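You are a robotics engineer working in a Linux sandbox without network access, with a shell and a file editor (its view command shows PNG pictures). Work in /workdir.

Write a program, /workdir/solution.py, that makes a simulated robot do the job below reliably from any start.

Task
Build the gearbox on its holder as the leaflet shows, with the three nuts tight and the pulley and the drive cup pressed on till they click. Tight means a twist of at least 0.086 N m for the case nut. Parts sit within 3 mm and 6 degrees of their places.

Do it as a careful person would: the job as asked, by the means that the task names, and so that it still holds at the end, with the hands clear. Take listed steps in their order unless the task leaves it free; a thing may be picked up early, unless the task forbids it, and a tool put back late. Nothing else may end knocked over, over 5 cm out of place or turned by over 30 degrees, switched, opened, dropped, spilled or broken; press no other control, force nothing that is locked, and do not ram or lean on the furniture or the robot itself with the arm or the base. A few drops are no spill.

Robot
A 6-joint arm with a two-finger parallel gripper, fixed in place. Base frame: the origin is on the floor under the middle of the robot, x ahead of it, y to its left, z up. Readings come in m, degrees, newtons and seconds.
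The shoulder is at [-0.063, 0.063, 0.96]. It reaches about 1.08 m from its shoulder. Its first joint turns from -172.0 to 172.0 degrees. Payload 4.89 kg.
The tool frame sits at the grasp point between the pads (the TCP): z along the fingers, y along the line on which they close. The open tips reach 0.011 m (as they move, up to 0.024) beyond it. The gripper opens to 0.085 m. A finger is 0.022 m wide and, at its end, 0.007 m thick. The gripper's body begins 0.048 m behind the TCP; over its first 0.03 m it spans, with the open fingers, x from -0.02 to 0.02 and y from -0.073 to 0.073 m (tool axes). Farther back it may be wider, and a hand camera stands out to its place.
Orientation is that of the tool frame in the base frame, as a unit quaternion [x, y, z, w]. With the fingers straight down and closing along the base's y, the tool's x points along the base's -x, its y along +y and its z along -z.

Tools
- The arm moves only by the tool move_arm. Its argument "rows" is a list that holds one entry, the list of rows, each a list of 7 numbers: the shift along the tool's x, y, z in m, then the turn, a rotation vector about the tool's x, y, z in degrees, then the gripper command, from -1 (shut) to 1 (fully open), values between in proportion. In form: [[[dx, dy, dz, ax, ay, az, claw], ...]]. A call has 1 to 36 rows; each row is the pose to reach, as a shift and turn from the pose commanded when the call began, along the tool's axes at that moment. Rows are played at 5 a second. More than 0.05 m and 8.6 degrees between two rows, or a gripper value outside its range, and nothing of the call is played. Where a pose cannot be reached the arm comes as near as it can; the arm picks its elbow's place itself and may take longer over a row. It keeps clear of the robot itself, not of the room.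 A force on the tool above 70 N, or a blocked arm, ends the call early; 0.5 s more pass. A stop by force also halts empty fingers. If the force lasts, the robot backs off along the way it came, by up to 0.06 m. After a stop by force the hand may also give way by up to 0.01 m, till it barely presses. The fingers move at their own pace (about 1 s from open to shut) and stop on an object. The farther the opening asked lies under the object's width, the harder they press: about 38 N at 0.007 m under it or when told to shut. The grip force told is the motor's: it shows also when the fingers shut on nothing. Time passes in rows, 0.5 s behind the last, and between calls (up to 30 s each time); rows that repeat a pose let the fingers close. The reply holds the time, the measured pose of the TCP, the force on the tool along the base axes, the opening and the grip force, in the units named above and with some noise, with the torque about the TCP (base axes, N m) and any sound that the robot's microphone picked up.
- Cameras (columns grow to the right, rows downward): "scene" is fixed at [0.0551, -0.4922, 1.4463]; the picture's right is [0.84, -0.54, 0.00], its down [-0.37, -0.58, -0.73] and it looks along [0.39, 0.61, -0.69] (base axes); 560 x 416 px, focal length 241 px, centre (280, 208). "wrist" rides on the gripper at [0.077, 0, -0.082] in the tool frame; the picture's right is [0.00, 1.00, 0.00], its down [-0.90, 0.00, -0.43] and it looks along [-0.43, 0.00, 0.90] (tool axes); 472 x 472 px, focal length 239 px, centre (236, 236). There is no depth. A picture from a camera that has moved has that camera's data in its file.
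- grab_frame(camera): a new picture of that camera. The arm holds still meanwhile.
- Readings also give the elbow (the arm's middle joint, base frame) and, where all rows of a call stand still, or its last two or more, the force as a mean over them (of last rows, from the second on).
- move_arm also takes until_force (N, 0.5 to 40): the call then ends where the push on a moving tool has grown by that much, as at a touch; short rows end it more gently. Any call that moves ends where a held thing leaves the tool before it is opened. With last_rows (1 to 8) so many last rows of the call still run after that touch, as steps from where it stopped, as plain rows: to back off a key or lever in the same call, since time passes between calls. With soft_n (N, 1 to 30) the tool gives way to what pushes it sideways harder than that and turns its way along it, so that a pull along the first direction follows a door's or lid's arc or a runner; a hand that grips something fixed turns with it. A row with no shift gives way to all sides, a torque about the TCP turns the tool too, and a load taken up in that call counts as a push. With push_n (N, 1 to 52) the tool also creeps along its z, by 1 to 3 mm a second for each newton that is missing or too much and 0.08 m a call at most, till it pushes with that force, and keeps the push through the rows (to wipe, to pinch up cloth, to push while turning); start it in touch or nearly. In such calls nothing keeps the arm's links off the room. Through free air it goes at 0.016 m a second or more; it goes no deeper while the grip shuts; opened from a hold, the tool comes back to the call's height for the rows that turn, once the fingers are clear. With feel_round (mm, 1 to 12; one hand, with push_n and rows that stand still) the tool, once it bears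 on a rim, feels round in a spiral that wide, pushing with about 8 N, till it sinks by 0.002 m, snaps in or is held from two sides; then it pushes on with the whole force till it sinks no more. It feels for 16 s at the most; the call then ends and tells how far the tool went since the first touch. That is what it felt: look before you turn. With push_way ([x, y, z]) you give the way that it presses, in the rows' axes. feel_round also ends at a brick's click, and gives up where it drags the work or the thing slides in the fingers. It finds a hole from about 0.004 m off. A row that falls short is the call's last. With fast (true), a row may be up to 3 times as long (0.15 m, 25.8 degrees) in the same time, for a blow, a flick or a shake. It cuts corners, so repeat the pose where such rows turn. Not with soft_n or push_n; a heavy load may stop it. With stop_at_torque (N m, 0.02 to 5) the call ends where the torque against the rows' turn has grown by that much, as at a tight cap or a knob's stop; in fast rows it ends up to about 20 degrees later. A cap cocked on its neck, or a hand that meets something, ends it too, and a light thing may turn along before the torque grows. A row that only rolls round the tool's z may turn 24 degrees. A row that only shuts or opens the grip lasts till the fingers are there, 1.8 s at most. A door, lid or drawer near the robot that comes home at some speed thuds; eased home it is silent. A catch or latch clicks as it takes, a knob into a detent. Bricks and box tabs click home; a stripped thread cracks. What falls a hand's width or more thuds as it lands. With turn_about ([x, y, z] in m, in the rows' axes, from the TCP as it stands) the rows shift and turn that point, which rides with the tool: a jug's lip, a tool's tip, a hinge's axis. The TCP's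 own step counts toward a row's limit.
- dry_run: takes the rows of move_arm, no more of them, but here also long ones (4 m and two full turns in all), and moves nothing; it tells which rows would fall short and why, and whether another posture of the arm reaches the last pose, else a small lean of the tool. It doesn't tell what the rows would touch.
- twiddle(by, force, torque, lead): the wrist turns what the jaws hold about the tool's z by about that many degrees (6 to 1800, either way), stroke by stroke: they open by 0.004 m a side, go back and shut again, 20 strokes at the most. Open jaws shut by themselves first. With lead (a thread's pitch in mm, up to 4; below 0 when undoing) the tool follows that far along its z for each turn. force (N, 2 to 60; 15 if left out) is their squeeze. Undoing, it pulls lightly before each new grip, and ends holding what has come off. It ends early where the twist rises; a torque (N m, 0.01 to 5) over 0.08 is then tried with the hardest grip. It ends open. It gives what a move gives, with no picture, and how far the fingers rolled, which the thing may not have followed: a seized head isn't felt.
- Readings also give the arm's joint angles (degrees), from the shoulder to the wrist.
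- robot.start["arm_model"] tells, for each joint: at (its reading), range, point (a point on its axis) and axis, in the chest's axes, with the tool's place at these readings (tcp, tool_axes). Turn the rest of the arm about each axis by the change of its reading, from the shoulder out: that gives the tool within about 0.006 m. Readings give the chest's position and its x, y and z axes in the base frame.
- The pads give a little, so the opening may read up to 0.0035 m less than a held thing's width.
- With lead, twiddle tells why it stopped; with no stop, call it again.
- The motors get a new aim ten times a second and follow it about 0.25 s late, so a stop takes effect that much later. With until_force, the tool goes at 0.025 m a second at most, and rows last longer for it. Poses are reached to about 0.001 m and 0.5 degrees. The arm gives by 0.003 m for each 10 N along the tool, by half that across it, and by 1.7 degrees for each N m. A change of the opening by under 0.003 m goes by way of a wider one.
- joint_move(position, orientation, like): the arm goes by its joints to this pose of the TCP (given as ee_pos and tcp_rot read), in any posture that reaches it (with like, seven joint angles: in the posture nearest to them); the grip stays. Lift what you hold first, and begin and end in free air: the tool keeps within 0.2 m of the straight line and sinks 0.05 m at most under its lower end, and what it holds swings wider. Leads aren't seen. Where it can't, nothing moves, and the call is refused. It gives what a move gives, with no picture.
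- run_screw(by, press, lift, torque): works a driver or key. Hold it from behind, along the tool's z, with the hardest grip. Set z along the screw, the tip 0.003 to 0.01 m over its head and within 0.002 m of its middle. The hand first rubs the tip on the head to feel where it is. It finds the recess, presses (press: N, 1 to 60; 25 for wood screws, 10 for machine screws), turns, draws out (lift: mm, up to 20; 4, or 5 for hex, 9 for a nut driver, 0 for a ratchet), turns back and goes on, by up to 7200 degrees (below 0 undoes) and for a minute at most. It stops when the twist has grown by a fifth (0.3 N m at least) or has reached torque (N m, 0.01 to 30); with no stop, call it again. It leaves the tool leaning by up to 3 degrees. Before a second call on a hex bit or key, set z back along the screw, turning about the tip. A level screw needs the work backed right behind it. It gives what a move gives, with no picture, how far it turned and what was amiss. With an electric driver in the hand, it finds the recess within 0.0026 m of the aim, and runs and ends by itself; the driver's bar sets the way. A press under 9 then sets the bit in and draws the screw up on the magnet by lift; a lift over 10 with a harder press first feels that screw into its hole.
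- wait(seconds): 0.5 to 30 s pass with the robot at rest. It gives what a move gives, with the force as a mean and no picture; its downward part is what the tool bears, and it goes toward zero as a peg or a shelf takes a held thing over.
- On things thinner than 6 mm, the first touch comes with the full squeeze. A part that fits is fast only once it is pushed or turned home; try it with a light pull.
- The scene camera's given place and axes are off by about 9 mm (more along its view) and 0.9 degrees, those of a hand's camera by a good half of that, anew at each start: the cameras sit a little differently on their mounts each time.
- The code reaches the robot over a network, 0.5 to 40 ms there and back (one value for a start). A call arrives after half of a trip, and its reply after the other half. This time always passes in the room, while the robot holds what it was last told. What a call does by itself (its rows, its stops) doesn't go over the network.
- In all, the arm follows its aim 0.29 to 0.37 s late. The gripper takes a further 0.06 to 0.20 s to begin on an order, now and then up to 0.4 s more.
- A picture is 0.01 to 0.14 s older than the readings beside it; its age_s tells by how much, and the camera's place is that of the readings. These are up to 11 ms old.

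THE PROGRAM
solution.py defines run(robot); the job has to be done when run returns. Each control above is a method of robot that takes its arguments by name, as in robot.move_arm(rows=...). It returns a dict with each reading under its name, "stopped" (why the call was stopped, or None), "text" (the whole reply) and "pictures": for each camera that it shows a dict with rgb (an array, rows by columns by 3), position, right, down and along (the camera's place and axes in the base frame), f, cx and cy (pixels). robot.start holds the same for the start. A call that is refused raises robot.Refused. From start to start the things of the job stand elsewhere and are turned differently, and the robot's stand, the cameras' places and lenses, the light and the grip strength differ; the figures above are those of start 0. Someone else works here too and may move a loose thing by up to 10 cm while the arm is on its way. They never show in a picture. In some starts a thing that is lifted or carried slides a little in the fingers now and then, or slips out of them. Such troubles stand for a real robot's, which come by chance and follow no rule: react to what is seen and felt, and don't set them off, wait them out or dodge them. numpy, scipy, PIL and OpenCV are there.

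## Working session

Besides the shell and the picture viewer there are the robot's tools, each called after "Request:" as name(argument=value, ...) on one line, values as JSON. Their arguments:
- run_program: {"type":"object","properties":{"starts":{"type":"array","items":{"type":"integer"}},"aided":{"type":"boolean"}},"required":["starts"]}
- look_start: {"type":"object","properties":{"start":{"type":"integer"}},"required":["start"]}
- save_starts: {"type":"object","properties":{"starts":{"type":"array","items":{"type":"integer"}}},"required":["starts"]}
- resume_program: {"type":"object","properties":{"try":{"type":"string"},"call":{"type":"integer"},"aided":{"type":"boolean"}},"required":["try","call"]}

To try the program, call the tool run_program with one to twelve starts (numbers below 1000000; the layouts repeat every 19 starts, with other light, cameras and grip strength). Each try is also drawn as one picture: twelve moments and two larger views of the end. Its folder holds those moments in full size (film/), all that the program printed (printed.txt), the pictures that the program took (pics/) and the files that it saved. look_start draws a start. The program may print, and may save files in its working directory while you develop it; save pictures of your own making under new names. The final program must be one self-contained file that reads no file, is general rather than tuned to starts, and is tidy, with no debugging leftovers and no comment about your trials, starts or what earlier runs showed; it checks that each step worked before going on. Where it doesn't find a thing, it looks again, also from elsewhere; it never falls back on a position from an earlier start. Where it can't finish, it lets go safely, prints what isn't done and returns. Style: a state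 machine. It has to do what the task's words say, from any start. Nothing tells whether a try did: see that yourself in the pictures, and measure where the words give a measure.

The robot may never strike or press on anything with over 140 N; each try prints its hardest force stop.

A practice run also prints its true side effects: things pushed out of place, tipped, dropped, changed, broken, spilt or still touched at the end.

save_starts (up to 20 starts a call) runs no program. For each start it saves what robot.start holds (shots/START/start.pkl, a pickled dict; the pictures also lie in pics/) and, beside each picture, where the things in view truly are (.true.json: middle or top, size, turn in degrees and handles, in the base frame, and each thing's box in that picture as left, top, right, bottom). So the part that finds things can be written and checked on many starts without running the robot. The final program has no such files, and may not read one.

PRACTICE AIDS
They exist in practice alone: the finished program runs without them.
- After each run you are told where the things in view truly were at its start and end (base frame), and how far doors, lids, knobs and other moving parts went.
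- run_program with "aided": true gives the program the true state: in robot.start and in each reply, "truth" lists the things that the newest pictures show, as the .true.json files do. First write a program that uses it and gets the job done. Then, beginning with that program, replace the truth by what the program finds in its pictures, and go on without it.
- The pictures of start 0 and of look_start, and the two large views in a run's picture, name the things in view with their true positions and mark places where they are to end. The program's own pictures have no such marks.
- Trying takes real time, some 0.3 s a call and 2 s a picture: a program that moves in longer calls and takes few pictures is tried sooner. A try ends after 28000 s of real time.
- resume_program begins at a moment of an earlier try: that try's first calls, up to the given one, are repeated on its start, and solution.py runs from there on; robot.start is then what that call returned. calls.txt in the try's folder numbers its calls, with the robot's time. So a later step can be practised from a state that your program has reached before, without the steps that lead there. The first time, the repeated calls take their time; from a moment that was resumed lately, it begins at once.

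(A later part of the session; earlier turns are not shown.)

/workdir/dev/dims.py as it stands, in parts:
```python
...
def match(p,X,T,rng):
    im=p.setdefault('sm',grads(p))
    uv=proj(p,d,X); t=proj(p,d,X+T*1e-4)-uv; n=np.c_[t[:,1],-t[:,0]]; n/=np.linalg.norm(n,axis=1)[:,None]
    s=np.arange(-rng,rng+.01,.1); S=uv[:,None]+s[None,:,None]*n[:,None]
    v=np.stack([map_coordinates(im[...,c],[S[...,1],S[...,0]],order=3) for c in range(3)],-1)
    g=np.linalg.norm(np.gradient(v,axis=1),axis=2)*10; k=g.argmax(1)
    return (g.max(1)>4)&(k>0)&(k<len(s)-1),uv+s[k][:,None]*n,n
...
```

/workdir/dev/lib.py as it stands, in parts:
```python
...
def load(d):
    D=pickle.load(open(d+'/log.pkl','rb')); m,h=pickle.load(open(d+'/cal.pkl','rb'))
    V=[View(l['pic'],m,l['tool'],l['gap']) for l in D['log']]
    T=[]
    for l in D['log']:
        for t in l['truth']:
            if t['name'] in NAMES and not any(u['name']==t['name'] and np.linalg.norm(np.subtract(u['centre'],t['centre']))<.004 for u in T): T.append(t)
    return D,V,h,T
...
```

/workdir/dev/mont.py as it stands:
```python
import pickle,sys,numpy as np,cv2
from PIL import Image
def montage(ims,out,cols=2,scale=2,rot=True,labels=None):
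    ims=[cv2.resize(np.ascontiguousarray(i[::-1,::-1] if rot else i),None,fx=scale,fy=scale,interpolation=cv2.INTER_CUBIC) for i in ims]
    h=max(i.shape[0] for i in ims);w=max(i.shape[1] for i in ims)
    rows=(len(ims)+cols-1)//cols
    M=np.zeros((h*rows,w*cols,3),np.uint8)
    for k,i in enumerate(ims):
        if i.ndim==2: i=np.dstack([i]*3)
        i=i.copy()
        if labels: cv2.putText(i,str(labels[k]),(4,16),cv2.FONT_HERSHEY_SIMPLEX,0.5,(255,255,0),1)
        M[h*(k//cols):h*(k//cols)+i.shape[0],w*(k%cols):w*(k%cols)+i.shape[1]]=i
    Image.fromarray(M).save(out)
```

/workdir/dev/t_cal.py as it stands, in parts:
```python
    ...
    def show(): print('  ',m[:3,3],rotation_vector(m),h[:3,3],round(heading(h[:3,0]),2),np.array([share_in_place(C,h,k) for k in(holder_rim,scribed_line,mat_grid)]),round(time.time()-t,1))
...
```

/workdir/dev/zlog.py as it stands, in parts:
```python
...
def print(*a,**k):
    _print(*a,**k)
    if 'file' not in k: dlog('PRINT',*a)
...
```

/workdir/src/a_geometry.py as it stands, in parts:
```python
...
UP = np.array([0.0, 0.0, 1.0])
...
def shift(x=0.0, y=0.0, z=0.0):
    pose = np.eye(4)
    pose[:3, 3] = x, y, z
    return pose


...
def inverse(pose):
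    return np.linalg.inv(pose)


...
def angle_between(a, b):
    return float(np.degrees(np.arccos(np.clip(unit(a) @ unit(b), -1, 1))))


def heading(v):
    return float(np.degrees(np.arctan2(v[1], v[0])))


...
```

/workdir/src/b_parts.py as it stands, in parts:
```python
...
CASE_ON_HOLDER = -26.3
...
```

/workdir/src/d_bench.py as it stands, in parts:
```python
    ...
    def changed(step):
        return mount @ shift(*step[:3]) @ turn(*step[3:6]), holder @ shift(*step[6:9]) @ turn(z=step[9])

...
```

Request:
run_program(starts=[0,1,2,3,4,5,7,9,11,13,16,18], aided=true)

```text
start 0: the program ran to its end; ended at 1758 s after 871 calls; force stops 0; side effects: none; picture: runs/017_start0/film.png
truly, at the start (base frame, m): lower gear case middle [0.552, 0.575, 0.762], turned -7.0 degrees; upper gear case middle [0.454, 0.082, 0.752], turned 157.0 degrees; differential gear middle [0.727, 0.533, 0.765], turned 99.0 degrees; large bearing carrier middle [0.504, 0.327, 0.748], turned -11.0 degrees; small ball bearing middle [0.587, 0.498, 0.745], turned -140.0 degrees; idler gear middle [0.612, 0.2, 0.758], turned -97.0 degrees; small bearing carrier middle [0.585, 0.032, 0.748], turned -143.0 degrees; small ball bearing middle [0.665, 0.289, 0.745], turned -96.0 degrees; top shaft middle [0.701, 0.329, 0.765], turned 70.0 degrees; small bearing carrier middle [0.485, 0.188, 0.748], turned -20.0 degrees; case nut middle [0.58, 0.447, 0.75], turned 145.0 degrees; case nut middle [0.745, 0.216, 0.75], turned 55.0 degrees; belt pulley middle [0.592, 0.109, 0.748], turned 20.0 degrees
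truly, at the end (base frame, m): lower gear case middle [0.583, 0.304, 0.77], turned -90.0 degrees; upper gear case middle [0.583, 0.304, 0.771], turned -90.0 degrees; differential gear middle [0.584, 0.336, 0.779], turned 157.0 degrees; large bearing carrier middle [0.584, 0.336, 0.783], turned 56.0 degrees; small bearing carrier middle [0.584, 0.303, 0.783], turned -35.0 degrees; top shaft middle [0.583, 0.28, 0.779], turned -143.0 degrees; small bearing carrier middle [0.584, 0.28, 0.783], turned 71.0 degrees; case nut middle [0.604, 0.318, 0.789], turned -60.0 degrees; case nut middle [0.573, 0.316, 0.793], turned 80.0 degrees; belt pulley middle [0.592, 0.109, 0.748], turned 20.0 degrees; drive cup middle [0.695, 0.084, 0.755], turned 40.0 degrees; leaflet middle [0.896, 0.303, 0.873], turned -90.0 degrees
pick: the fingers met something beside the case nut
insert: the case nut does not go in
insert: the case nut does not go in
insert: the case nut does not go in
insert: the case nut does not go in
insert: the case nut does not go in
Not done: case nut at 18.2, 20.4 mm
Not done: case nut at 18.2, -20.4 mm
Not done: case nut at 82, 0 mm
Not done: drive cup at 0, 0 mm
Not done: belt pulley at 56, 0 mm

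start 1: the program ran to its end; ended at 650 s after 302 calls; force stops 0; side effects: none; picture: runs/017_start1/film.png
truly, at the start (base frame, m): lower gear case middle [0.497, 0.528, 0.762], turned -5.0 degrees; upper gear case middle [0.6, 0.009, 0.753], turned 171.0 degrees; large ball bearing middle [0.677, 0.2, 0.745], turned 100.0 degrees; differential gear middle [0.661, 0.277, 0.765], turned 98.0 degrees; large bearing carrier middle [0.369, 0.334, 0.746], turned -156.0 degrees; small ball bearing middle [0.729, 0.501, 0.745], turned 105.0 degrees; idler gear middle [0.669, 0.118, 0.758], turned 77.0 degrees; small bearing carrier middle [0.735, 0.365, 0.748], turned -23.0 degrees; small ball bearing middle [0.601, 0.499, 0.745], turned 137.0 degrees; top shaft middle [0.506, 0.319, 0.765], turned 179.0 degrees; case nut middle [0.529, 0.175, 0.75], turned -87.0 degrees; case nut middle [0.722, 0.144, 0.75], turned -153.0 degrees; case nut middle [0.722, 0.306, 0.75], turned 167.0 degrees; belt pulley middle [0.446, 0.29, 0.746], turned 100.0 degrees; drive cup middle [0.608, 0.151, 0.755], turned -105.0 degrees; pod plate middle [0.482, 0.77, 0.755], turned -90.0 degrees
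truly, at the end (base frame, m): lower gear case middle [0.583, 0.304, 0.77], turned -90.0 degrees; upper gear case middle [0.6, 0.009, 0.753], turned 171.0 degrees; large ball bearing middle [0.677, 0.2, 0.745], turned 100.0 degrees; differential gear middle [0.661, 0.277, 0.765], turned 98.0 degrees; large bearing carrier middle [0.369, 0.334, 0.746], turned -156.0 degrees; small ball bearing middle [0.583, 0.28, 0.759], turned -166.0 degrees; idler gear middle [0.669, 0.118, 0.758], turned 77.0 degrees; small bearing carrier middle [0.735, 0.365, 0.748], turned -23.0 degrees; small ball bearing middle [0.583, 0.303, 0.759], turned -147.0 degrees; top shaft middle [0.506, 0.319, 0.765], turned 179.0 degrees; case nut middle [0.529, 0.175, 0.75], turned -87.0 degrees; case nut middle [0.722, 0.144, 0.75], turned -153.0 degrees; case nut middle [0.722, 0.306, 0.75], turned 167.0 degrees; belt pulley middle [0.446, 0.29, 0.746], turned 100.0 degrees; drive cup middle [0.608, 0.151, 0.755], turned -105.0 degrees; leaflet middle [0.899, 0.335, 0.873], turned -89.0 degrees
insert: the small bearing slipped out of the fingers
pick: the fingers did not close on the small bearing
pick: the fingers did not close on the small bearing
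choose: there is no way to grip the small bearing
choose: there is no way to grip the small bearing
pick: the fingers did not close on the small bearing
pick: the fingers did not close on the small bearing
pick: the fingers did not close on the small bearing
choose: there is no way to grip the small bearing
pick: the fingers did not close on the small bearing
Not done: small bearing at 33, 0 mm
Not done: large bearing at 0, 0 mm
Not done: top shaft at 56, 0 mm
Not done: idler gear at 33, 0 mm
Not done: differential gear at 0, 0 mm
Not done: upper case at 0, 0 mm
Not done: small carrier at 56, 0 mm
Not done: small carrier at 33, 0 mm
Not done: large carrier at 0, 0 mm
Not done: case nut at 18.2, 20.4 mm
Not done: case nut at 18.2, -20.4 mm
Not done: case nut at 82, 0 mm
Not done: drive cup at 0, 0 mm
Not done: belt pulley at 56, 0 mm

start 2: the program ran to its end; ended at 1852 s after 937 calls; force stops 0; side effects: none; picture: runs/017_start2/film.png
truly, at the start (base frame, m): lower gear case middle [0.237, -0.546, 0.762], turned -39.0 degrees; upper gear case middle [0.47, -0.861, 0.753], turned -30.0 degrees; large ball bearing middle [0.468, -0.773, 0.745], turned -79.0 degrees; differential gear middle [0.446, -0.441, 0.764], turned 50.0 degrees; large bearing carrier middle [0.208, -0.651, 0.746], turned 15.0 degrees; small ball bearing middle [0.364, -0.535, 0.745], turned -112.0 degrees; idler gear middle [0.39, -0.461, 0.758], turned -8.0 degrees; small bearing carrier middle [0.518, -0.671, 0.748], turned 154.0 degrees; small ball bearing middle [0.537, -0.608, 0.745], turned 126.0 degrees; top shaft middle [0.474, -0.648, 0.765], turned 5.0 degrees; small bearing carrier middle [0.36, -0.823, 0.748], turned 157.0 degrees; case nut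 middle [0.473, -0.341, 0.748], turned -44.0 degrees; case nut middle [0.471, -0.719, 0.75], turned 125.0 degrees; case nut middle [0.397, -0.96, 0.75], turned -130.0 degrees; belt pulley middle [0.291, -0.898, 0.748], turned -174.0 degrees; drive cup middle [0.215, -0.714, 0.753], turned 157.0 degrees
truly, at the end (base frame, m): lower gear case middle [0.383, -0.696, 0.77], turned -90.0 degrees; upper gear case middle [0.383, -0.696, 0.771], turned -90.0 degrees; large bearing carrier middle [0.383, -0.664, 0.783], turned 14.0 degrees; small bearing carrier middle [0.383, -0.696, 0.783], turned 125.0 degrees; small bearing carrier middle [0.383, -0.72, 0.783], turned 144.0 degrees; case nut middle [0.403, -0.682, 0.789], turned -44.0 degrees; case nut middle [0.362, -0.682, 0.789], turned 40.0 degrees; case nut middle [0.383, -0.746, 0.789], turned -163.0 degrees; belt pulley middle [0.383, -0.72, 0.796], turned 171.0 degrees; drive cup middle [0.383, -0.664, 0.803], turned 157.0 degrees; leaflet middle [0.7, -0.699, 0.873], turned -89.0 degrees
insert: the differential gear does not go in
The gearbox is built.

start 3: the program ran to its end; ended at 1362 s after 670 calls; force stops 0; side effects: none; picture: runs/017_start3/film.png
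truly, at the start (base frame, m): lower gear case middle [0.604, 0.583, 0.762], turned 47.0 degrees; upper gear case middle [0.723, 0.235, 0.753], turned 75.0 degrees; large ball bearing middle [0.625, 0.243, 0.745], turned -41.0 degrees; differential gear middle [0.842, 0.647, 0.765], turned 76.0 degrees; large bearing carrier middle [0.836, 0.478, 0.748], turned 158.0 degrees; small ball bearing middle [0.608, 0.385, 0.745], turned -146.0 degrees; idler gear middle [0.831, 0.274, 0.758], turned 139.0 degrees; small bearing carrier middle [0.771, 0.335, 0.748], turned -114.0 degrees; small ball bearing middle [0.7, 0.549, 0.745], turned 161.0 degrees; top shaft middle [0.782, 0.387, 0.765], turned -80.0 degrees; small bearing carrier middle [0.785, 0.116, 0.748], turned 53.0 degrees; case nut middle [0.507, 0.403, 0.748], turned 119.0 degrees; case nut middle [0.854, 0.589, 0.75], turned 15.0 degrees; case nut middle [0.632, 0.194, 0.75], turned 162.0 degrees; belt pulley middle [0.541, 0.346, 0.746], turned -14.0 degrees; drive cup middle [0.807, 0.211, 0.755], turned -139.0 degrees
truly, at the end (base frame, m): lower gear case middle [0.683, 0.354, 0.77], turned -90.0 degrees; upper gear case middle [0.683, 0.354, 0.771], turned -90.0 degrees; large bearing carrier middle [0.683, 0.386, 0.783], turned -124.0 degrees; small bearing carrier middle [0.683, 0.33, 0.783], turned -39.0 degrees; small bearing carrier middle [0.683, 0.354, 0.783], turned 148.0 degrees; case nut middle [0.703, 0.368, 0.789], turned 26.0 degrees; case nut middle [0.683, 0.304, 0.789], turned 55.0 degrees; case nut middle [0.662, 0.368, 0.789], turned 178.0 degrees; belt pulley middle [0.683, 0.33, 0.796], turned 46.0 degrees; drive cup middle [0.683, 0.386, 0.803], turned -49.0 degrees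; leaflet middle [1.0, 0.317, 0.873], turned -89.0 degrees
The gearbox is built.

start 4: the program ran to its end; ended at 1737 s after 719 calls; force stops 0; side effects: none; picture: runs/017_start4/film.png
truly, at the start (base frame, m): lower gear case middle [0.55, 0.32, 0.762], turned 48.0 degrees; upper gear case middle [0.547, 0.017, 0.752], turned 11.0 degrees; large ball bearing middle [0.574, 0.437, 0.745], turned -22.0 degrees; differential gear middle [0.699, 0.391, 0.765], turned 179.0 degrees; large bearing carrier middle [0.77, 0.176, 0.748], turned -9.0 degrees; idler gear middle [0.522, 0.462, 0.756], turned 56.0 degrees; small bearing carrier middle [0.72, -0.016, 0.748], turned -100.0 degrees; top shaft middle [0.63, 0.198, 0.765], turned 77.0 degrees; small bearing carrier middle [0.758, 0.024, 0.748], turned 104.0 degrees; case nut middle [0.802, -0.011, 0.75], turned -140.0 degrees; case nut middle [0.647, -0.097, 0.748], turned 110.0 degrees; belt pulley middle [0.669, 0.089, 0.748], turned -83.0 degrees; drive cup middle [0.658, 0.037, 0.755], turned -56.0 degrees
truly, at the end (base frame, m): lower gear case middle [0.74, 0.09, 0.767], turned -60.0 degrees; upper gear case middle [0.74, 0.09, 0.767], turned -60.0 degrees; large bearing carrier middle [0.724, 0.117, 0.782], turned 112.0 degrees; small bearing carrier middle [0.74, 0.088, 0.779], turned -119.0 degrees; case nut middle [0.693, 0.229, 0.758], turned -135.0 degrees; case nut middle [0.723, 0.198, 0.757], turned 45.0 degrees; belt pulley middle [0.669, 0.089, 0.748], turned -83.0 degrees; drive cup middle [0.658, 0.037, 0.755], turned -56.0 degrees; leaflet middle [0.989, 0.21, 0.873], turned -90.0 degrees
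pick: the fingers did not close on the small bearing
tighten: the nut does not get tight
tighten: the nut does not get tight
choose: there is no way to grip the case nut
choose: there is no way to grip the case nut
choose: there is no way to grip the case nut
choose: there is no way to grip the case nut
choose: there is no way to grip the case nut
choose: there is no way to grip the case nut
Not done: case nut at 18.2, 20.4 mm
Not done: case nut at 18.2, -20.4 mm
Not done: case nut at 82, 0 mm
Not done: drive cup at 0, 0 mm
Not done: belt pulley at 56, 0 mm

start 5: the program ran to its end; ended at 1862 s after 823 calls; force stops 0; side effects: none; picture: runs/017_start5/film.png
truly, at the start (base frame, m): lower gear case middle [0.55, 0.498, 0.762], turned 94.0 degrees; upper gear case middle [0.447, 0.198, 0.752], turned -138.0 degrees; large ball bearing middle [0.698, 0.325, 0.745], turned 42.0 degrees; differential gear middle [0.543, 0.352, 0.773], turned 47.0 degrees; large bearing carrier middle [0.417, 0.098, 0.746], turned -61.0 degrees; idler gear middle [0.398, 0.475, 0.756], turned 117.0 degrees; small bearing carrier middle [0.578, 0.146, 0.748], turned 125.0 degrees; small ball bearing middle [0.53, 0.35, 0.745], turned 73.0 degrees; top shaft middle [0.579, 0.282, 0.773], turned 45.0 degrees; small bearing carrier middle [0.646, 0.188, 0.748], turned -100.0 degrees; case nut middle [0.637, 0.112, 0.75], turned 109.0 degrees; belt pulley middle [0.693, 0.247, 0.748], turned 88.0 degrees; drive cup middle [0.513, 0.105, 0.755], turned -13.0 degrees; stripped gear middle [0.598, -0.145, 0.759], turned -90.0 degrees; foam wheel middle [0.583, -0.31, 0.826], turned -90.0 degrees; new gear middle [0.583, -0.31, 0.796], turned -90.0 degrees
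truly, at the end (base frame, m): lower gear case middle [0.583, 0.304, 0.77], turned -90.0 degrees; upper gear case middle [0.583, 0.304, 0.771], turned -90.0 degrees; large bearing carrier middle [0.583, 0.336, 0.783], turned 33.0 degrees; small bearing carrier middle [0.583, 0.304, 0.783], turned -122.0 degrees; small bearing carrier middle [0.583, 0.28, 0.783], turned -11.0 degrees; case nut middle [0.562, 0.318, 0.789], turned -172.0 degrees; case nut middle [0.603, 0.318, 0.789], turned 158.0 degrees; case nut middle [0.583, 0.254, 0.789], turned 169.0 degrees; belt pulley middle [0.583, 0.28, 0.796], turned 166.0 degrees; drive cup middle [0.583, 0.336, 0.803], turned 77.0 degrees; leaflet middle [0.896, 0.318, 0.873], turned -91.0 degrees
pick: the fingers met something beside the small bearing
insert: the small carrier slipped out of the fingers
The gearbox is built.

start 7: the program ran to its end; ended at 1844 s after 824 calls; force stops 0; side effects: none; picture: runs/017_start7/film.png
truly, at the start (base frame, m): lower gear case middle [0.556, -0.471, 0.763], turned -136.0 degrees; upper gear case middle [0.214, -0.948, 0.753], turned -143.0 degrees; large ball bearing middle [0.228, -0.741, 0.745], turned -55.0 degrees; differential gear middle [0.442, -0.734, 0.765], turned 153.0 degrees; large bearing carrier middle [0.372, -0.573, 0.748], turned 14.0 degrees; small ball bearing middle [0.302, -0.65, 0.745], turned 24.0 degrees; idler gear middle [0.6, -0.688, 0.758], turned 106.0 degrees; small bearing carrier middle [0.374, -0.783, 0.748], turned 104.0 degrees; small ball bearing middle [0.275, -0.578, 0.743], turned -123.0 degrees; top shaft middle [0.331, -0.601, 0.765], turned 41.0 degrees; small bearing carrier middle [0.209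, -0.575, 0.746], turned -114.0 degrees; case nut middle [0.372, -0.411, 0.748], turned -143.0 degrees; case nut middle [0.315, -0.494, 0.748], turned 148.0 degrees; case nut middle [0.446, -0.489, 0.75], turned 56.0 degrees; belt pulley middle [0.339, -0.832, 0.748], turned 172.0 degrees; drive cup middle [0.278, -0.846, 0.755], turned -78.0 degrees
truly, at the end (base frame, m): lower gear case middle [0.344, -0.692, 0.77], turned -135.0 degrees; upper gear case middle [0.344, -0.692, 0.771], turned -135.0 degrees; differential gear middle [0.367, -0.67, 0.779], turned 89.0 degrees; large bearing carrier middle [0.367, -0.67, 0.783], turned -57.0 degrees; small bearing carrier middle [0.343, -0.693, 0.783], turned 33.0 degrees; top shaft middle [0.327, -0.709, 0.779], turned -21.0 degrees; small bearing carrier middle [0.328, -0.709, 0.783], turned -168.0 degrees; case nut middle [0.369, -0.697, 0.789], turned 178.0 degrees; case nut middle [0.366, -0.697, 0.804], turned 130.0 degrees; case nut middle [0.452, -0.483, 0.75], turned 58.0 degrees; belt pulley middle [0.339, -0.832, 0.748], turned 172.0 degrees; drive cup middle [0.278, -0.846, 0.755], turned -78.0 degrees; leaflet middle [0.554, -0.928, 0.873], turned -135.0 degrees
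pick: the idler gear is not where it was
insert: the small carrier slipped out of the fingers
tighten: the nut does not get tight
pick: the case nut is not where it was
insert: the case nut does not go in
insert: the case nut does not go in
insert: the case nut does not go in
insert: the case nut does not go in
insert: the case nut does not go in
Not done: case nut at 18.2, 20.4 mm
Not done: case nut at 18.2, -20.4 mm
Not done: case nut at 82, 0 mm
Not done: drive cup at 0, 0 mm
Not done: belt pulley at 56, 0 mm

start 9: the program ran to its end; ended at 1278 s after 622 calls; force stops 0; side effects: none; picture: runs/017_start9/film.png
truly, at the start (base frame, m): lower gear case middle [0.4, 0.385, 0.76], turned -106.0 degrees; upper gear case middle [0.612, 0.177, 0.753], turned 14.0 degrees; large ball bearing middle [0.772, 0.438, 0.745], turned 97.0 degrees; differential gear middle [0.695, 0.609, 0.764], turned -176.0 degrees; large bearing carrier middle [0.495, 0.346, 0.746], turned -57.0 degrees; idler gear middle [0.756, 0.33, 0.758], turned -107.0 degrees; small bearing carrier middle [0.647, 0.501, 0.748], turned -114.0 degrees; small ball bearing middle [0.785, 0.621, 0.745], turned -53.0 degrees; top shaft middle [0.793, 0.515, 0.765], turned -171.0 degrees; small bearing carrier middle [0.629, 0.096, 0.748], turned 91.0 degrees; case nut middle [0.494, 0.608, 0.748], turned 73.0 degrees; case nut middle [0.796, 0.552, 0.75], turned 163.0 degrees; belt pulley middle [0.749, 0.269, 0.748], turned -176.0 degrees; drive cup middle [0.485, 0.268, 0.753], turned -133.0 degrees
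truly, at the end (base frame, m): lower gear case middle [0.633, 0.354, 0.77], turned -91.0 degrees; upper gear case middle [0.633, 0.353, 0.771], turned -90.0 degrees; large bearing carrier middle [0.633, 0.386, 0.783], turned 4.0 degrees; small bearing carrier middle [0.633, 0.33, 0.783], turned -51.0 degrees; small bearing carrier middle [0.633, 0.353, 0.783], turned -177.0 degrees; case nut middle [0.612, 0.368, 0.789], turned 141.0 degrees; case nut middle [0.653, 0.368, 0.789], turned -33.0 degrees; case nut middle [0.632, 0.304, 0.789], turned -159.0 degrees; belt pulley middle [0.632, 0.33, 0.796], turned -101.0 degrees; drive cup middle [0.633, 0.386, 0.803], turned -59.0 degrees; leaflet middle [0.944, 0.311, 0.873], turned -90.0 degrees
The gearbox is built.

start 11: the program ran to its end; ended at 1594 s after 817 calls; force stops 0; side effects: none; picture: runs/017_start11/film.png
truly, at the start (base frame, m): lower gear case middle [0.444, -0.428, 0.762], turned -16.0 degrees; upper gear case middle [0.252, -0.733, 0.753], turned 133.0 degrees; large ball bearing middle [0.369, -0.722, 0.745], turned -59.0 degrees; differential gear middle [0.38, -0.641, 0.773], turned 79.0 degrees; large bearing carrier middle [0.364, -0.826, 0.748], turned 86.0 degrees; idler gear middle [0.621, -0.496, 0.758], turned 122.0 degrees; small bearing carrier middle [0.309, -0.471, 0.746], turned -150.0 degrees; top shaft middle [0.537, -0.683, 0.765], turned -18.0 degrees; small bearing carrier middle [0.421, -0.848, 0.748], turned 157.0 degrees; case nut middle [0.348, -0.88, 0.75], turned -123.0 degrees; case nut middle [0.306, -0.834, 0.75], turned 162.0 degrees; case nut middle [0.329, -0.687, 0.75], turned 80.0 degrees; belt pulley middle [0.446, -0.718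, 0.748], turned 83.0 degrees; drive cup middle [0.182, -0.498, 0.753], turned -110.0 degrees; foam wheel middle [-0.019, -1.056, 0.826], turned -135.0 degrees; new gear middle [-0.019, -1.056, 0.796], turned -135.0 degrees
truly, at the end (base frame, m): lower gear case middle [0.415, -0.621, 0.77], turned -135.0 degrees; upper gear case middle [0.252, -0.733, 0.753], turned 133.0 degrees; large ball bearing middle [0.438, -0.599, 0.759], turned -89.0 degrees; differential gear middle [0.271, -0.554, 0.763], turned 79.0 degrees; large bearing carrier middle [0.364, -0.826, 0.748], turned 86.0 degrees; idler gear middle [0.415, -0.622, 0.772], turned -78.0 degrees; small bearing carrier middle [0.309, -0.471, 0.746], turned -150.0 degrees; top shaft middle [0.398, -0.639, 0.779], turned 156.0 degrees; small bearing carrier middle [0.421, -0.848, 0.748], turned 157.0 degrees; case nut middle [0.348, -0.88, 0.75], turned -123.0 degrees; case nut middle [0.306, -0.834, 0.75], turned 162.0 degrees; case nut middle [0.329, -0.687, 0.75], turned 80.0 degrees; belt pulley middle [0.446, -0.718, 0.748], turned 83.0 degrees; drive cup middle [0.182, -0.498, 0.753], turned -110.0 degrees; leaflet middle [0.622, -0.841, 0.873], turned -135.0 degrees
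insert: the top shaft does not go in
insert: the top shaft does not go in
insert: the idler gear does not go in
Not done: idler gear at 33, 0 mm
Not done: differential gear at 0, 0 mm
Not done: upper case at 0, 0 mm
Not done: small carrier at 56, 0 mm
Not done: small carrier at 33, 0 mm
Not done: large carrier at 0, 0 mm
Not done: case nut at 18.2, 20.4 mm
Not done: case nut at 18.2, -20.4 mm
Not done: case nut at 82, 0 mm
Not done: drive cup at 0, 0 mm
Not done: belt pulley at 56, 0 mm

start 13: the program ran to its end; ended at 913 s after 471 calls; force stops 0; side effects: none; picture: runs/017_start13/film.png
truly, at the start (base frame, m): lower gear case middle [0.642, 0.596, 0.762], turned 74.0 degrees; upper gear case middle [0.662, 0.148, 0.753], turned 149.0 degrees; large ball bearing middle [0.842, 0.516, 0.745], turned 58.0 degrees; differential gear middle [0.827, 0.591, 0.764], turned -30.0 degrees; large bearing carrier middle [0.768, 0.27, 0.748], turned -64.0 degrees; small ball bearing middle [0.613, 0.435, 0.745], turned 105.0 degrees; idler gear middle [0.652, 0.482, 0.758], turned 34.0 degrees; small bearing carrier middle [0.637, 0.241, 0.748], turned 82.0 degrees; top shaft middle [0.744, 0.346, 0.765], turned 161.0 degrees; case nut middle [0.761, 0.208, 0.75], turned 148.0 degrees; belt pulley middle [0.717, 0.239, 0.748], turned -12.0 degrees; drive cup middle [0.514, 0.474, 0.753], turned -54.0 degrees
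truly, at the end (base frame, m): lower gear case middle [0.683, 0.354, 0.77], turned -90.0 degrees; upper gear case middle [0.662, 0.148, 0.753], turned 149.0 degrees; differential gear middle [0.682, 0.386, 0.779], turned 33.0 degrees; large bearing carrier middle [0.768, 0.27, 0.748], turned -64.0 degrees; idler gear middle [0.683, 0.354, 0.772], turned 100.0 degrees; small bearing carrier middle [0.637, 0.241, 0.748], turned 82.0 degrees; top shaft middle [0.683, 0.33, 0.779], turned -123.0 degrees; small bearing carrier middle [0.816, 0.192, 0.748], turned 12.0 degrees; case nut middle [0.844, 0.128, 0.75], turned -170.0 degrees; case nut middle [0.775, 0.395, 0.75], turned 168.0 degrees; case nut middle [0.761, 0.208, 0.75], turned 148.0 degrees; belt pulley middle [0.717, 0.239, 0.748], turned -12.0 degrees; drive cup middle [0.514, 0.474, 0.753], turned -54.0 degrees; leaflet middle [0.999, 0.375, 0.873], turned -89.0 degrees
pick: the differential gear is not where it was
Not done: differential gear at 0, 0 mm
Not done: upper case at 0, 0 mm
Not done: small carrier at 56, 0 mm
Not done: small carrier at 33, 0 mm
Not done: large carrier at 0, 0 mm
Not done: case nut at 18.2, 20.4 mm
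Not done: case nut at 18.2, -20.4 mm
Not done: case nut at 82, 0 mm
Not done: drive cup at 0, 0 mm
Not done: belt pulley at 56, 0 mm

start 16: the program ran to its end; ended at 1255 s after 605 calls; force stops 0; side effects: none; picture: runs/017_start16/film.png
truly, at the start (base frame, m): lower gear case middle [0.486, 0.137, 0.762], turned -36.0 degrees; upper gear case middle [0.442, 0.299, 0.751], turned 77.0 degrees; large ball bearing middle [0.557, 0.362, 0.745], turned -108.0 degrees; differential gear middle [0.583, 0.356, 0.764], turned -84.0 degrees; large bearing carrier middle [0.691, 0.078, 0.748], turned 110.0 degrees; small ball bearing middle [0.494, 0.396, 0.743], turned 114.0 degrees; idler gear middle [0.71, 0.265, 0.758], turned 9.0 degrees; small bearing carrier middle [0.663, 0.148, 0.748], turned -147.0 degrees; small ball bearing middle [0.749, 0.209, 0.745], turned 165.0 degrees; top shaft middle [0.77, 0.172, 0.765], turned 5.0 degrees; small bearing carrier middle [0.776, 0.089, 0.748], turned 119.0 degrees; case nut middle [0.559, 0.236, 0.75], turned 124.0 degrees; case nut middle [0.679, 0.39, 0.75], turned -4.0 degrees; case nut middle [0.456, 0.032, 0.748], turned -105.0 degrees; belt pulley middle [0.768, 0.293, 0.748], turned 27.0 degrees; drive cup middle [0.601, 0.01, 0.755], turned -178.0 degrees
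truly, at the end (base frame, m): lower gear case middle [0.633, 0.254, 0.77], turned -90.0 degrees; upper gear case middle [0.633, 0.254, 0.771], turned -90.0 degrees; large bearing carrier middle [0.633, 0.286, 0.783], turned -168.0 degrees; small bearing carrier middle [0.633, 0.23, 0.783], turned -54.0 degrees; small bearing carrier middle [0.633, 0.254, 0.783], turned -150.0 degrees; case nut middle [0.653, 0.268, 0.789], turned 49.0 degrees; case nut middle [0.633, 0.204, 0.789], turned 52.0 degrees; case nut middle [0.612, 0.268, 0.789], turned -69.0 degrees; belt pulley middle [0.634, 0.23, 0.796], turned 102.0 degrees; drive cup middle [0.633, 0.286, 0.803], turned -73.0 degrees; leaflet middle [0.945, 0.289, 0.873], turned -88.0 degrees
insert: the differential gear does not go in
The gearbox is built.

start 18: the program ran to its end; ended at 1800 s after 923 calls; force stops 0; side effects: none; picture: runs/017_start18/film.png
truly, at the start (base frame, m): lower gear case middle [0.187, 0.688, 0.762], turned 67.0 degrees; upper gear case middle [0.35, 0.373, 0.753], turned 3.0 degrees; idler gear middle [0.363, 0.541, 0.766], turned 59.0 degrees; small bearing carrier middle [0.469, 0.492, 0.748], turned -65.0 degrees; small bearing carrier middle [0.489, 0.545, 0.748], turned 27.0 degrees; case nut middle [0.419, 0.454, 0.75], turned 118.0 degrees; belt pulley middle [0.512, 0.399, 0.748], turned 175.0 degrees; drive cup middle [0.591, 0.522, 0.755], turned 171.0 degrees; stripped gear middle [0.667, 0.25, 0.759], turned -45.0 degrees; foam wheel middle [0.773, 0.122, 0.826], turned -45.0 degrees; new gear middle [0.773, 0.122, 0.796], turned -45.0 degrees
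truly, at the end (base frame, m): lower gear case middle [0.339, 0.556, 0.77], turned -45.0 degrees; upper gear case middle [0.339, 0.557, 0.771], turned -45.0 degrees; large bearing carrier middle [0.316, 0.579, 0.783], turned -108.0 degrees; small bearing carrier middle [0.356, 0.54, 0.783], turned 29.0 degrees; small bearing carrier middle [0.339, 0.556, 0.783], turned 122.0 degrees; case nut middle [0.374, 0.521, 0.789], turned -68.0 degrees; case nut middle [0.343, 0.581, 0.789], turned 63.0 degrees; case nut middle [0.314, 0.552, 0.789], turned -7.0 degrees; belt pulley middle [0.356, 0.54, 0.796], turned -80.0 degrees; drive cup middle [0.316, 0.579, 0.803], turned -84.0 degrees; leaflet middle [0.504, 0.828, 0.873], turned -46.0 degrees
pick: the idler gear is not where it was
pick: the idler gear is not where it was
pick: the idler gear is not where it was
insert: the small bearing does not go in
insert: the large bearing slipped out of the fingers
insert: the top shaft does not go in
The gearbox is built.
```

```bash
cd /workdir; cat > dev/show.sh <<'EOF'
#!/bin/bash
# show.sh RUN FROM TO : dev log lines between call numbers
awk -v a=$2 -v b=$3 '{ if (match($0,/^ *#[0-9]+/)) { n=substr($0,RSTART,RLENGTH); gsub(/[ #]/,"",n); n=n+0 } if (n>=a && n<=b) print }' /workdir/runs/$1/dev.txt | sed -e "s/stopped in row \([0-9]*\): the force on the tool changed.*as far along as the tool got/TOUCH r\1/" -e "s/'until_force'/uf/; s/'stop_at_torque'/tq/" | grep -v CHOOSE | cut -c1-${4:-200}
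EOF
chmod +x dev/show.sh; grep -n -B0 "PRINT" runs/017_start0/dev.txt | head -3; grep -n "case nut at 18.2, 20.4" runs/017_start0/dev.txt | head -1; dev/show.sh 017_start0 340 470
```

```text
166:PRINT pick: the fingers met something beside the case nut
--
186:PRINT insert: the case nut does not go in
147:#470 t=823 CHOOSE case nut at 18.2, 20.4 mm tries 0
    #343 {uf: 5} tcp [ 0.2  1.  49.4] F [-0.3 -0.1 -0.1] Tz 0.03 w 11.6 TOUCH r8 
#346 t=633 CHECK differential gear at 0, 0 mm tries 0
#349 t=635 PICK upper case at 0, 0 mm tries 0 [upper case [ 227.7 -128.5    2.1] lean 3 180/0/14.0 aside False]
    refit moved [-0.7 -0.3  1.3] like 1.16 lean 2.7 err [ 0.3 -0.4  1.5] tilt 2 yaw -0.0
    refit moved [ 0.2  0.5 -0.8] like 1.10 lean 3.9 err [0.5 0.1 0.7] tilt 2 yaw -0.2
    #356 {uf: 6} tcp [ 260.6 -116.9   18.3] F [ 0.1 -0.2  1.1] Tz -0.01 w 67.9 None 
    gripped w 54.2
#362 t=658 INSERT upper case at 0, 0 mm tries 0
    held [ 0.7  0.1 26.7] axis [  -0.2    0.4 -100. ] w 54.2 err [ 0.5  0.6 -0. ] tilt 3 yaw 0.1
    #374 {uf: 5} tcp [17.6  0.2 37.9] F [0.1 0.8 0.5] Tz 0.0 w 54.2 TOUCH r25 
#377 t=684 CHECK upper case at 0, 0 mm tries 0
#380 t=686 PICK small carrier at 56, 0 mm tries 0 [small carrier [121.2 -97.8  -2. ] lean 0 0/0/14.0 aside False]
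    refit moved [-0.2 -0.  -0. ] like 1.22 lean 0.0 err [0.2 0.5 0.2] tilt 0
    refit moved [-0.2  0.  -0. ] like 1.09 lean 0.0 err [0.  0.5 0.2] tilt 0
    #389 {uf: 6} tcp [146.9 -98.   21.9] F [0.1 0.5 0.5] Tz -0.02 w 34.4 None 
    gripped w 20.0
#393 t=707 INSERT small carrier at 56, 0 mm tries 0
    held [-0.7  0.2 30.4] axis [   0.1    0.  -100. ] w 20.0 err [-0.2  0.6  0.8] tilt 0
    #405 {uf: 5} tcp [57.4 -0.6 56.9] F [ 0.4 -1.2  0. ] Tz 0.02 w 20.0 TOUCH r21 
#408 t=730 CHECK small carrier at 56, 0 mm tries 0
#411 t=733 PICK small carrier at 33, 0 mm tries 0 [small carrier [277.7   1.2  -2. ] lean 0 345/0/14.0 aside False]
    refit moved [-0.2 -0.3 -0. ] like 1.23 lean 0.0 err [-0.3 -0.2  0.2] tilt 0
    refit moved [-0.   0.1 -0. ] like 1.17 lean 0.0 err [-0.3 -0.1  0.2] tilt 0
    #418 {uf: 6} tcp [305.    1.2  23. ] F [ 0.6 -0.6 -0.4] Tz -0.02 w 35.0 None 
    gripped w 20.3
#425 t=754 INSERT small carrier at 33, 0 mm tries 0
    held [-0.   0.2 31.1] axis [   0.1    0.  -100. ] w 20.3 err [0.2 0.1 0. ] tilt 2
    #436 {uf: 5} tcp [33.7 -0.2 58.1] F [-1.2  0.3 -0.3] Tz 0.02 w 20.3 TOUCH r12 
#439 t=776 CHECK small carrier at 33, 0 mm tries 0
#442 t=778 PICK large carrier at 0, 0 mm tries 0 [large carrier [-17.  -78.7  -2. ] lean 0 15/0/14.0 aside False]
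    refit moved [-0.4  0.8 -0. ] like 1.18 lean 0.0 err [-0.3  0.5  0.2] tilt 0
    refit moved [-0.  -0.1 -0. ] like 1.14 lean 0.0 err [-0.3  0.4  0.2] tilt 0
    #450 {uf: 6} tcp [  8.2 -78.9  21.9] F [ 0.4 -0.1  0. ] Tz -0.01 w 42.4 None 
    gripped w 28.5
#452 t=797 INSERT large carrier at 0, 0 mm tries 0
    held [ 0.4  0.2 30. ] axis [  -0.4   -0.  -100. ] w 28.5 err [ 0.5 -0.2  0. ] tilt 0
    #464 {uf: 5} tcp [ 0.2  0.5 57.1] F [-0.2 -0.2  0.6] Tz -0.01 w 28.5 TOUCH r21 
#467 t=821 CHECK large carrier at 0, 0 mm tries 0
#470 t=823 PICK case nut at 18.2, 20.4 mm tries 0 [case nut [ 77.6 102.   -0.5] lean 0 15/0/14.0 aside False]
    refit moved [-0.2 -0.6 -0. ] like 1.23 lean 0.0 err [-0.1 -0.  -0.3] tilt 0
    refit moved [-0.1  0.1 -0. ] like 1.17 lean 0.0 err [-0.2  0.1 -0.3] tilt 0
```

```bash
cd /workdir; dev/show.sh 017_start0 471 580; echo; echo ---- 4; grep -n "TIGHTEN" runs/017_start4/dev.txt; echo ---- 7;  grep -n "TIGHTEN" runs/017_start7/dev.txt
```

```text
    #477 {uf: 6} tcp [104.5 101.6  23.8] F [-0.5  0.4 -0.5] Tz -0.02 w 30.0 None 
    gripped w 15.3
#479 t=841 INSERT case nut at 18.2, 20.4 mm tries 0
    held [-0.6  0.  32. ] axis [   0.2    0.  -100. ] w 15.3 err [-0.3  0.3 -0.1] tilt 1
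    #491 {uf: 5} tcp [17.7 20.2 67.8] F [ 0.9 -1.   0.4] Tz -0.02 w 15.3 TOUCH r8 
#491 t=855 TIGHTEN case nut at 18.2, 20.4 mm tries 0
    #506 {tq: 0.06} tcp [18.1 20.2 67.7] F [ 0.1 -0.3 -0.1] Tz -0.03 w 15.3 stopped in row 9: the torque grew by the amount asked; the commanded pose is now the measured one 
    #508 {tq: 0.125} tcp [18.  20.7 64.9] F [0.4 0.8 0.2] Tz -0.07 w 15.3 stopped in row 13: the torque grew by the amount asked; the commanded pose is now the measured one 
    #510 {tq: 0.125} tcp [18.2 20.7 65.5] F [ 0.   0.  -0.9] Tz -0.03 w 15.3 stopped in row 3: the torque grew by the amount asked; the commanded pose is now the measured one 
#512 t=961 CHECK case nut at 18.2, 20.4 mm tries 0
#515 t=963 PICK case nut at 18.2, 20.4 mm tries 1 [case nut [-8.1 21.5 37.2] lean 5 0/10/14.0 aside True]
    refit moved [ 0.6  0.1 -0.9] like 1.18 lean 8.4 err [ 2.   0.3 -2.6] tilt 0
    refit moved [-0.4 -0.2  3. ] like 1.06 lean 7.9 err [1.6 0.1 0.4] tilt 0
    #531 {uf: 6} tcp [18.  18.6 75. ] F [-0.6 -0.3  0.3] Tz -0.03 w 29.5 TOUCH r3 
PRINT pick: the fingers met something beside the case nut
#532 t=988 LOOK_AROUND case nut at 18.2, 20.4 mm tries 2
    cpu 20
    case nut [-138.   -3.   -1.] 0 1.10
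#543 t=1003 PICK case nut at 18.2, 20.4 mm tries 2 [case nut [-137.5   -2.8   -0.5] lean 0 30/0/14.0 aside False]
    refit moved [ 0.3 -0.3 -0. ] like 1.21 lean 0.0 err [-0.   0.2 -0.3] tilt 0
    refit moved [-0.2 -0.  -0. ] like 1.16 lean 0.0 err [-0.2  0.2 -0.3] tilt 0
    #554 {uf: 6} tcp [-110.9   -2.3   23.8] F [-0.1  0.2 -0.8] Tz 0.01 w 29.3 None 
    gripped w 15.5
#556 t=1041 INSERT case nut at 18.2, 20.4 mm tries 2
    held [ 0.7  0.  32. ] axis [   0.   -0. -100.] w 15.5 err [ 1.  -0.   0.3] tilt 0
    #568 {uf: 5} tcp [18.3 20.1 73.1] F [0.5 0.  1.3] Tz -0.03 w 15.5 TOUCH r3 
    #569 {'push_n': 10, 'feel_round': 2.5} tcp [20.2 20.1 73.1] F [ 2.2 -1.3  7.1] Tz -0.01 w 15.5 None 
    held [ 1.7  0.1 32. ] axis [   0.1   -0.  -100. ] w 15.5 err [0.9 0.4 5.2] tilt 0

---- 4
143:#438 t=724 TIGHTEN case nut at 18.2, 20.4 mm tries 0
169:#526 t=956 TIGHTEN case nut at 18.2, 20.4 mm tries 2
183:#605 t=1249 TIGHTEN case nut at 18.2, 20.4 mm tries 3
---- 7
164:#442 t=792 TIGHTEN case nut at 18.2, 20.4 mm tries 0
```

```bash
cd /workdir; echo ---- 4; dev/show.sh 017_start4 425 530 170; echo ---- 7; dev/show.sh 017_start7 430 490 170
```

```text
---- 4
    #425 {uf: 6} tcp [-28.9 157.9  24.1] F [-0.9  0.1 -0.2] Tz -0.03 w 30.1 None 
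    gripped w 15.6
#428 t=711 INSERT case nut at 18.2, 20.4 mm tries 0
    held [-0.9  0.  31.1] axis [   0.7    0.  -100. ] w 15.6 err [-0.8 -0.2  0.3] tilt 0
    #438 {uf: 5} tcp [18.1 20.1 66.9] F [2.  0.1 0. ] Tz -0.02 w 15.6 TOUCH r7 
#438 t=724 TIGHTEN case nut at 18.2, 20.4 mm tries 0
    #453 {tq: 0.06} tcp [17.8 20.1 67.5] F [ 1.2  2.1 -0.5] Tz -0.05 w 15.6 stopped in row 10: the torque grew by the amount asked; the commanded pose is now the measured
    #455 {tq: 0.125} tcp [18.2 20.5 63.9] F [-0.2  1.1 -0.1] Tz -0.07 w 15.6 stopped in row 10: the torque grew by the amount asked; the commanded pose is now the measure
    #457 {tq: 0.125} tcp [18.  20.2 64.2] F [0.5 0.4 1. ] Tz -0.04 w 15.6 stopped in row 11: the torque grew by the amount asked; the commanded pose is now the measured o
#459 t=833 CHECK case nut at 18.2, 20.4 mm tries 0
#462 t=836 PICK case nut at 18.2, 20.4 mm tries 1 [case nut [-7.9 21.1 38. ] lean 5 180/-10/14.0 aside True]
    refit moved [ 0.1 -0.1 -0.9] like 1.03 lean 5.4 err [ 1.1 -0.3 -1.7] tilt 0
    refit moved [0.2 0.  0.6] like 1.15 lean 6.5 err [ 1.2 -0.3 -1.1] tilt 0
    #477 {uf: 6} tcp [16.3 18.8 63.4] F [ 0.3 -0.4 -0.7] Tz 0.01 w 29.9 None 
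    gripped w 15.6
#487 t=870 SET_ASIDE case nut at 18.2, 20.4 mm tries 1
    held [-6.1  0.  33.1] axis [ 17.4  -0.  -98.5] w 15.6 err [-1.5  0.2  1.1] tilt 0
    #491 {uf: 3} tcp [124.7  75.7  57.2] F [ 1.7 -0.3  1.6] Tz -0.01 w 15.6 TOUCH r3 
#494 t=883 LOOK_AROUND case nut at 18.2, 20.4 mm tries 2
    cpu 33
    belt pulley [121. -14.  -2.] 0 1.18; upper case [123.  57.  12.] 4 0.67
#504 t=895 PICK case nut at 18.2, 20.4 mm tries 2 [case nut [220.7 118.7  -0.5] lean 0 345/0/14.0 aside False]
    refit moved [ 0.2 -0.  -0. ] like 1.24 lean 0.0 err [ 0.2  0.5 -0.4] tilt 0
    refit moved [-0.2  0.1 -0. ] like 1.21 lean 0.0 err [-0.   0.5 -0.4] tilt 0
    #518 {uf: 6} tcp [246.8 118.6  23.6] F [ 0.  -0.4 -0.2] Tz -0.01 w 29.8 None 
    gripped w 15.6
#520 t=946 INSERT case nut at 18.2, 20.4 mm tries 2
    held [-0.3  0.  31.6] axis [   0.   -0. -100.] w 15.6 err [-0.  -0.4  0.3] tilt 1
    #526 {uf: 5} tcp [17.1 21.1 60. ] F [-0.3 -0.3 -0.4] Tz -0.01 w 15.6 None 
#526 t=956 TIGHTEN case nut at 18.2, 20.4 mm tries 2
PRINT tighten: the nut does not get tight
---- 7
    #434 {uf: 6} tcp [-185.5 -178.6   21.8] F [ 0.1 -0.3 -0.6] Tz 0.06 w 29.6 None 
    gripped w 15.9
#437 t=783 INSERT case nut at 18.2, 20.4 mm tries 0
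    held [-0.1 -0.  32.3] axis [  -0.2    0.  -100. ] w 15.9 err [-0.3 -0.3 -0.2] tilt 0
    #442 {uf: 5} tcp [17.8 20.5 68.3] F [ 0.5 -0.7  0.4] Tz -0.01 w 15.9 TOUCH r8 
#442 t=792 TIGHTEN case nut at 18.2, 20.4 mm tries 0
    #460 {tq: 0.06} tcp [17.5 19.4 70.6] F [-0.4 -0.4 -0.6] Tz 0.03 w 15.1 stopped in row 20: the held thing left the tool; the commanded pose is now the measured one 
PRINT tighten: the nut does not get tight
#487 t=1036 LOOK_AROUND case nut at 18.2, 20.4 mm tries 1
    cpu 28
    belt pulley [108.  95.  -2.] 0 1.21; case nut [ 6. -2. 39.] 0 0.29
```

```bash
cd /workdir; cat > dev/calls.py <<'EOF'
exec(open('/workdir/dev/lib.py').read())
D=pickle.load(open(f'/workdir/runs/{sys.argv[1]}/dev.pkl','rb')); a,b=int(sys.argv[2]),int(sys.argv[3])
B=[s for s in D['snaps'] if s['bench']][-1]['bench']['pose']@shift(CASE_ON_HOLDER)
for n,name,opts,rows,o in D['calls']:
    if a<=n<=b:
        T=shift(*np.multiply(o['ee_pos'],1000)); T[:3,:3]=Rotation.from_quat(o['tcp_rot']).as_matrix(); T=inverse(B)@T
        print(n,f"t{o['time']:.0f}",rows,*opts.values(),T[:3,3].round(1),f"h{heading(T[:3,1]):.0f} lean{angle_between(T[:3,2],-UP):.1f}",'F',np.array(o['force']),'T',o['ft_torque'][2],f"w{1000*o['gripper_width']:.1f} g{o['grasp_force']}",(o['stopped'] or '')[:60])
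if len(sys.argv)>4: print([c[4]['text'] for c in D['calls'] if c[0]==int(sys.argv[4])][0])
EOF
python dev/calls.py 017_start7 442 488 460
```

```text
442 t792 10 5 [17.8 20.5 68.3] h139 lean0.3 F [ 0.5 -0.7  0.4] T -0.01 w15.9 g21.2 stopped in row 8: the force on the tool changed by as much a
443 t794 2 0.06 [17.7 20.  68.5] h97 lean0.5 F [ 1.  -3.4  0.2] T -0.02 w15.9 g20.9 
444 t800 20 0.06 [17.7 20.3 68. ] h97 lean0.2 F [2.8 0.1 0. ] T -0.02 w15.9 g7.5 
445 t807 20 0.06 [17.7 20.4 68.6] h97 lean0.1 F [-0.1 -0.4 -1. ] T 0.03 w15.9 g7.8 
446 t813 20 0.06 [17.9 20.3 68.1] h97 lean0.3 F [-0.2 -1.   0.6] T 0.02 w15.9 g8.0 
447 t820 20 0.06 [17.6 20.3 68.5] h97 lean0.4 F [ 0.4 -3.1  1.1] T 0.0 w15.9 g7.4 
448 t827 20 0.06 [18.  19.7 69. ] h97 lean0.3 F [-0.2 -0.6  1. ] T 0.03 w15.9 g8.1 
449 t833 20 0.06 [17.5 20.4 67.9] h97 lean0.3 F [ 1.5  0.1 -0.3] T 0.01 w15.9 g7.6 
450 t839 20 0.06 [18.  20.2 68.5] h97 lean0.2 F [ 1.8 -0.6  0. ] T 0.03 w15.9 g8.2 
451 t846 20 0.06 [17.8 19.9 68. ] h97 lean0.3 F [ 0.8 -2.6 -0.2] T 0.03 w15.9 g7.9 
452 t852 20 0.06 [17.4 20.1 68.7] h97 lean0.3 F [ 0.4 -0.7 -0.5] T -0.01 w15.9 g7.5 
453 t859 20 0.06 [17.3 20.2 68.7] h97 lean0.3 F [ 2.  -0.1  0.6] T 0.0 w15.9 g7.9 
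454 t865 20 0.06 [17.7 20.4 68.3] h97 lean0.1 F [-1.   0.5 -0.1] T 0.04 w15.9 g8.1 
455 t872 20 0.06 [18.2 20.2 68. ] h97 lean0.1 F [-0.8 -0.1 -0.9] T 0.03 w15.9 g8.3 
456 t879 20 0.06 [18.  20.1 68. ] h97 lean0.3 F [ 0.  -0.1 -0.4] T 0.01 w15.9 g8.1 
457 t886 20 0.06 [18.  20.2 68.1] h97 lean0.1 F [2.9 0.4 1. ] T 0.05 w15.9 g7.5 
458 t892 20 0.06 [18.  20.2 68.1] h97 lean0.1 F [2.8 0.4 0.2] T 0.02 w15.9 g8.4 
459 t900 20 0.06 [17.2 20.4 68. ] h97 lean0.1 F [-0.5  0.4  0.5] T 0.02 w15.9 g7.9 
460 t908 20 0.06 [17.5 19.4 70.6] h142 lean0.2 F [-0.4 -0.4 -0.6] T 0.03 w15.1 g0.0 stopped in row 20: the held thing left the tool; the command
461 t911 6 [17.8 20.8 67. ] h-178 lean0.1 F [-2.4 -0.6 -0.4] T -0.05 w15.7 g12.2 
462 t919 21 0.125 [17.2 20.2 66.6] h98 lean0.2 F [ 0.8  0.3 -0.2] T 0.02 w15.7 g12.9 
463 t922 8 [17.9 20.3 66.3] h-178 lean0.2 F [0.5 0.1 0.1] T -0.02 w15.7 g13.0 
464 t930 21 0.125 [17.7 20.6 66.3] h98 lean0.1 F [-1.8  2.   0.9] T 0.05 w15.7 g13.7 
465 t933 8 [18.2 19.4 66.4] h-178 lean0.2 F [0.  0.1 1.1] T -0.02 w15.7 g18.2 
466 t940 21 0.125 [17.3 20.2 66.2] h98 lean0.1 F [ 0.1  0.2 -1.1] T 0.05 w15.7 g17.7 
467 t943 8 [17.9 20.2 66.2] h-178 lean0.1 F [-1.6 -2.1 -0.1] T 0.01 w15.7 g15.0 
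468 t950 21 0.125 [17.1 20.2 66.4] h98 lean0.3 F [ 0.3 -0.8  0.6] T 0.06 w15.7 g14.9 
469 t953 8 [17.7 20.4 66.9] h-178 lean0.3 F [-1.9 -1.9  0.5] T 0.0 w15.7 g14.5 
470 t959 21 0.125 [17.2 20.4 66.4] h98 lean0.3 F [ 0.5  0.5 -0.7] T 0.06 w15.7 g14.6 
471 t962 8 [17.5 20.8 67.7] h-178 lean0.4 F [-1.7 -2.3  0.1] T 0.0 w15.7 g15.2 
472 t970 21 0.125 [17.5 20.4 66.7] h98 lean0.1 F [-0.3  0.1  0.9] T 0.06 w15.7 g14.4 
473 t973 8 [17.7 20.8 66.5] h-178 lean0.1 F [-1.8 -1.6  0.9] T 0.0 w15.7 g14.9 
474 t979 21 0.125 [16.7 20.2 66.3] h98 lean0.3 F [ 1.  -0.9 -0.2] T 0.08 w15.7 g14.8 
475 t982 8 [17.6 19.7 65.8] h-178 lean0.5 F [-0.5 -2.4 -1.1] T 0.03 w15.7 g18.5 
476 t990 21 0.125 [17.2 20.1 66.1] h98 lean0.2 F [ 0.2  0.8 -0.1] T 0.12 w15.7 g18.6 
477 t993 8 [17.7 20.2 66.3] h-178 lean0.3 F [-0.4 -2.2  0.4] T 0.02 w15.7 g19.3 
478 t1000 21 0.125 [16.9 20.2 66.1] h98 lean0.3 F [ 0.2 -0.3  0.3] T 0.1 w15.7 g18.6 
479 t1003 8 [17.7 20.1 66.2] h-178 lean0.3 F [-1.5 -1.6 -0.2] T 0.05 w15.7 g18.4 
480 t1010 21 0.125 [17.7 20.2 66.2] h98 lean0.3 F [ 0.1 -0.1 -0.8] T 0.05 w15.7 g18.9 
481 t1013 8 [17.5 20.4 66.8] h-178 lean0.5 F [-1.2 -2.4  0.9] T 0.03 w15.7 g18.5 
482 t1021 21 0.125 [17.  20.5 66.6] h98 lean0.2 F [-0.6  0.7  0.1] T 0.11 w15.7 g18.7 
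483 t1024 8 [17.8 20.2 66.7] h-178 lean0.2 F [-0.9 -1.8 -0.5] T 0.0 w15.7 g20.3 
484 t1031 21 0.125 [17.6 20.4 66.7] h98 lean0.3 F [-2.   0.7  0. ] T 0.12 w15.7 g21.0 
485 t1033 2 [17.5 20.9 67. ] h98 lean0.3 F [-1.4  0.4  0.4] T -0.01 w20.6 g0.0 
486 t1035 8 [17.7 20.8 88.5] h98 lean0.3 F [-0.6  0.5  0.7] T -0.01 w20.6 g0.0 
487 t1036 2 [18.  20.7 89. ] h98 lean0.3 F [ 0.6  0.4 -0.5] T -0.02 w27.0 g0.1 
488 t1040 13 [-21.4  -3.  109.9] h152 lean0.0 F [-0.4 -0.2  0.2] T -0.02 w85.3 g0.0 
time: 907.7
ee_pos: [0.3685, -0.6956, 0.8204]
tcp_rot: [0.662, 0.75, -0.001, 0.001]
force: [-0.4, -0.4, -0.6]
ft_torque: [-0.01, 0.03, 0.03]
gripper_width: 0.0151
grasp_force: 0.0
joint angles: [-76.2, 46.2, 0.0, 73.1, 119.4, 90.0, 6.7]
elbow: [0.1404, -0.294, 1.2552]
joints allow a turn about the tool's z of: [170.0, -180.0]
chest position: [0.0, -0.0001, 0.96]
chest axes: [[1.0, 0.0, 0.0], [0.0, 1.0, 0.0], [0.0, 0.0, 1.0]]
stopped in row 20: the held thing left the tool; the commanded pose is now the measured one
```

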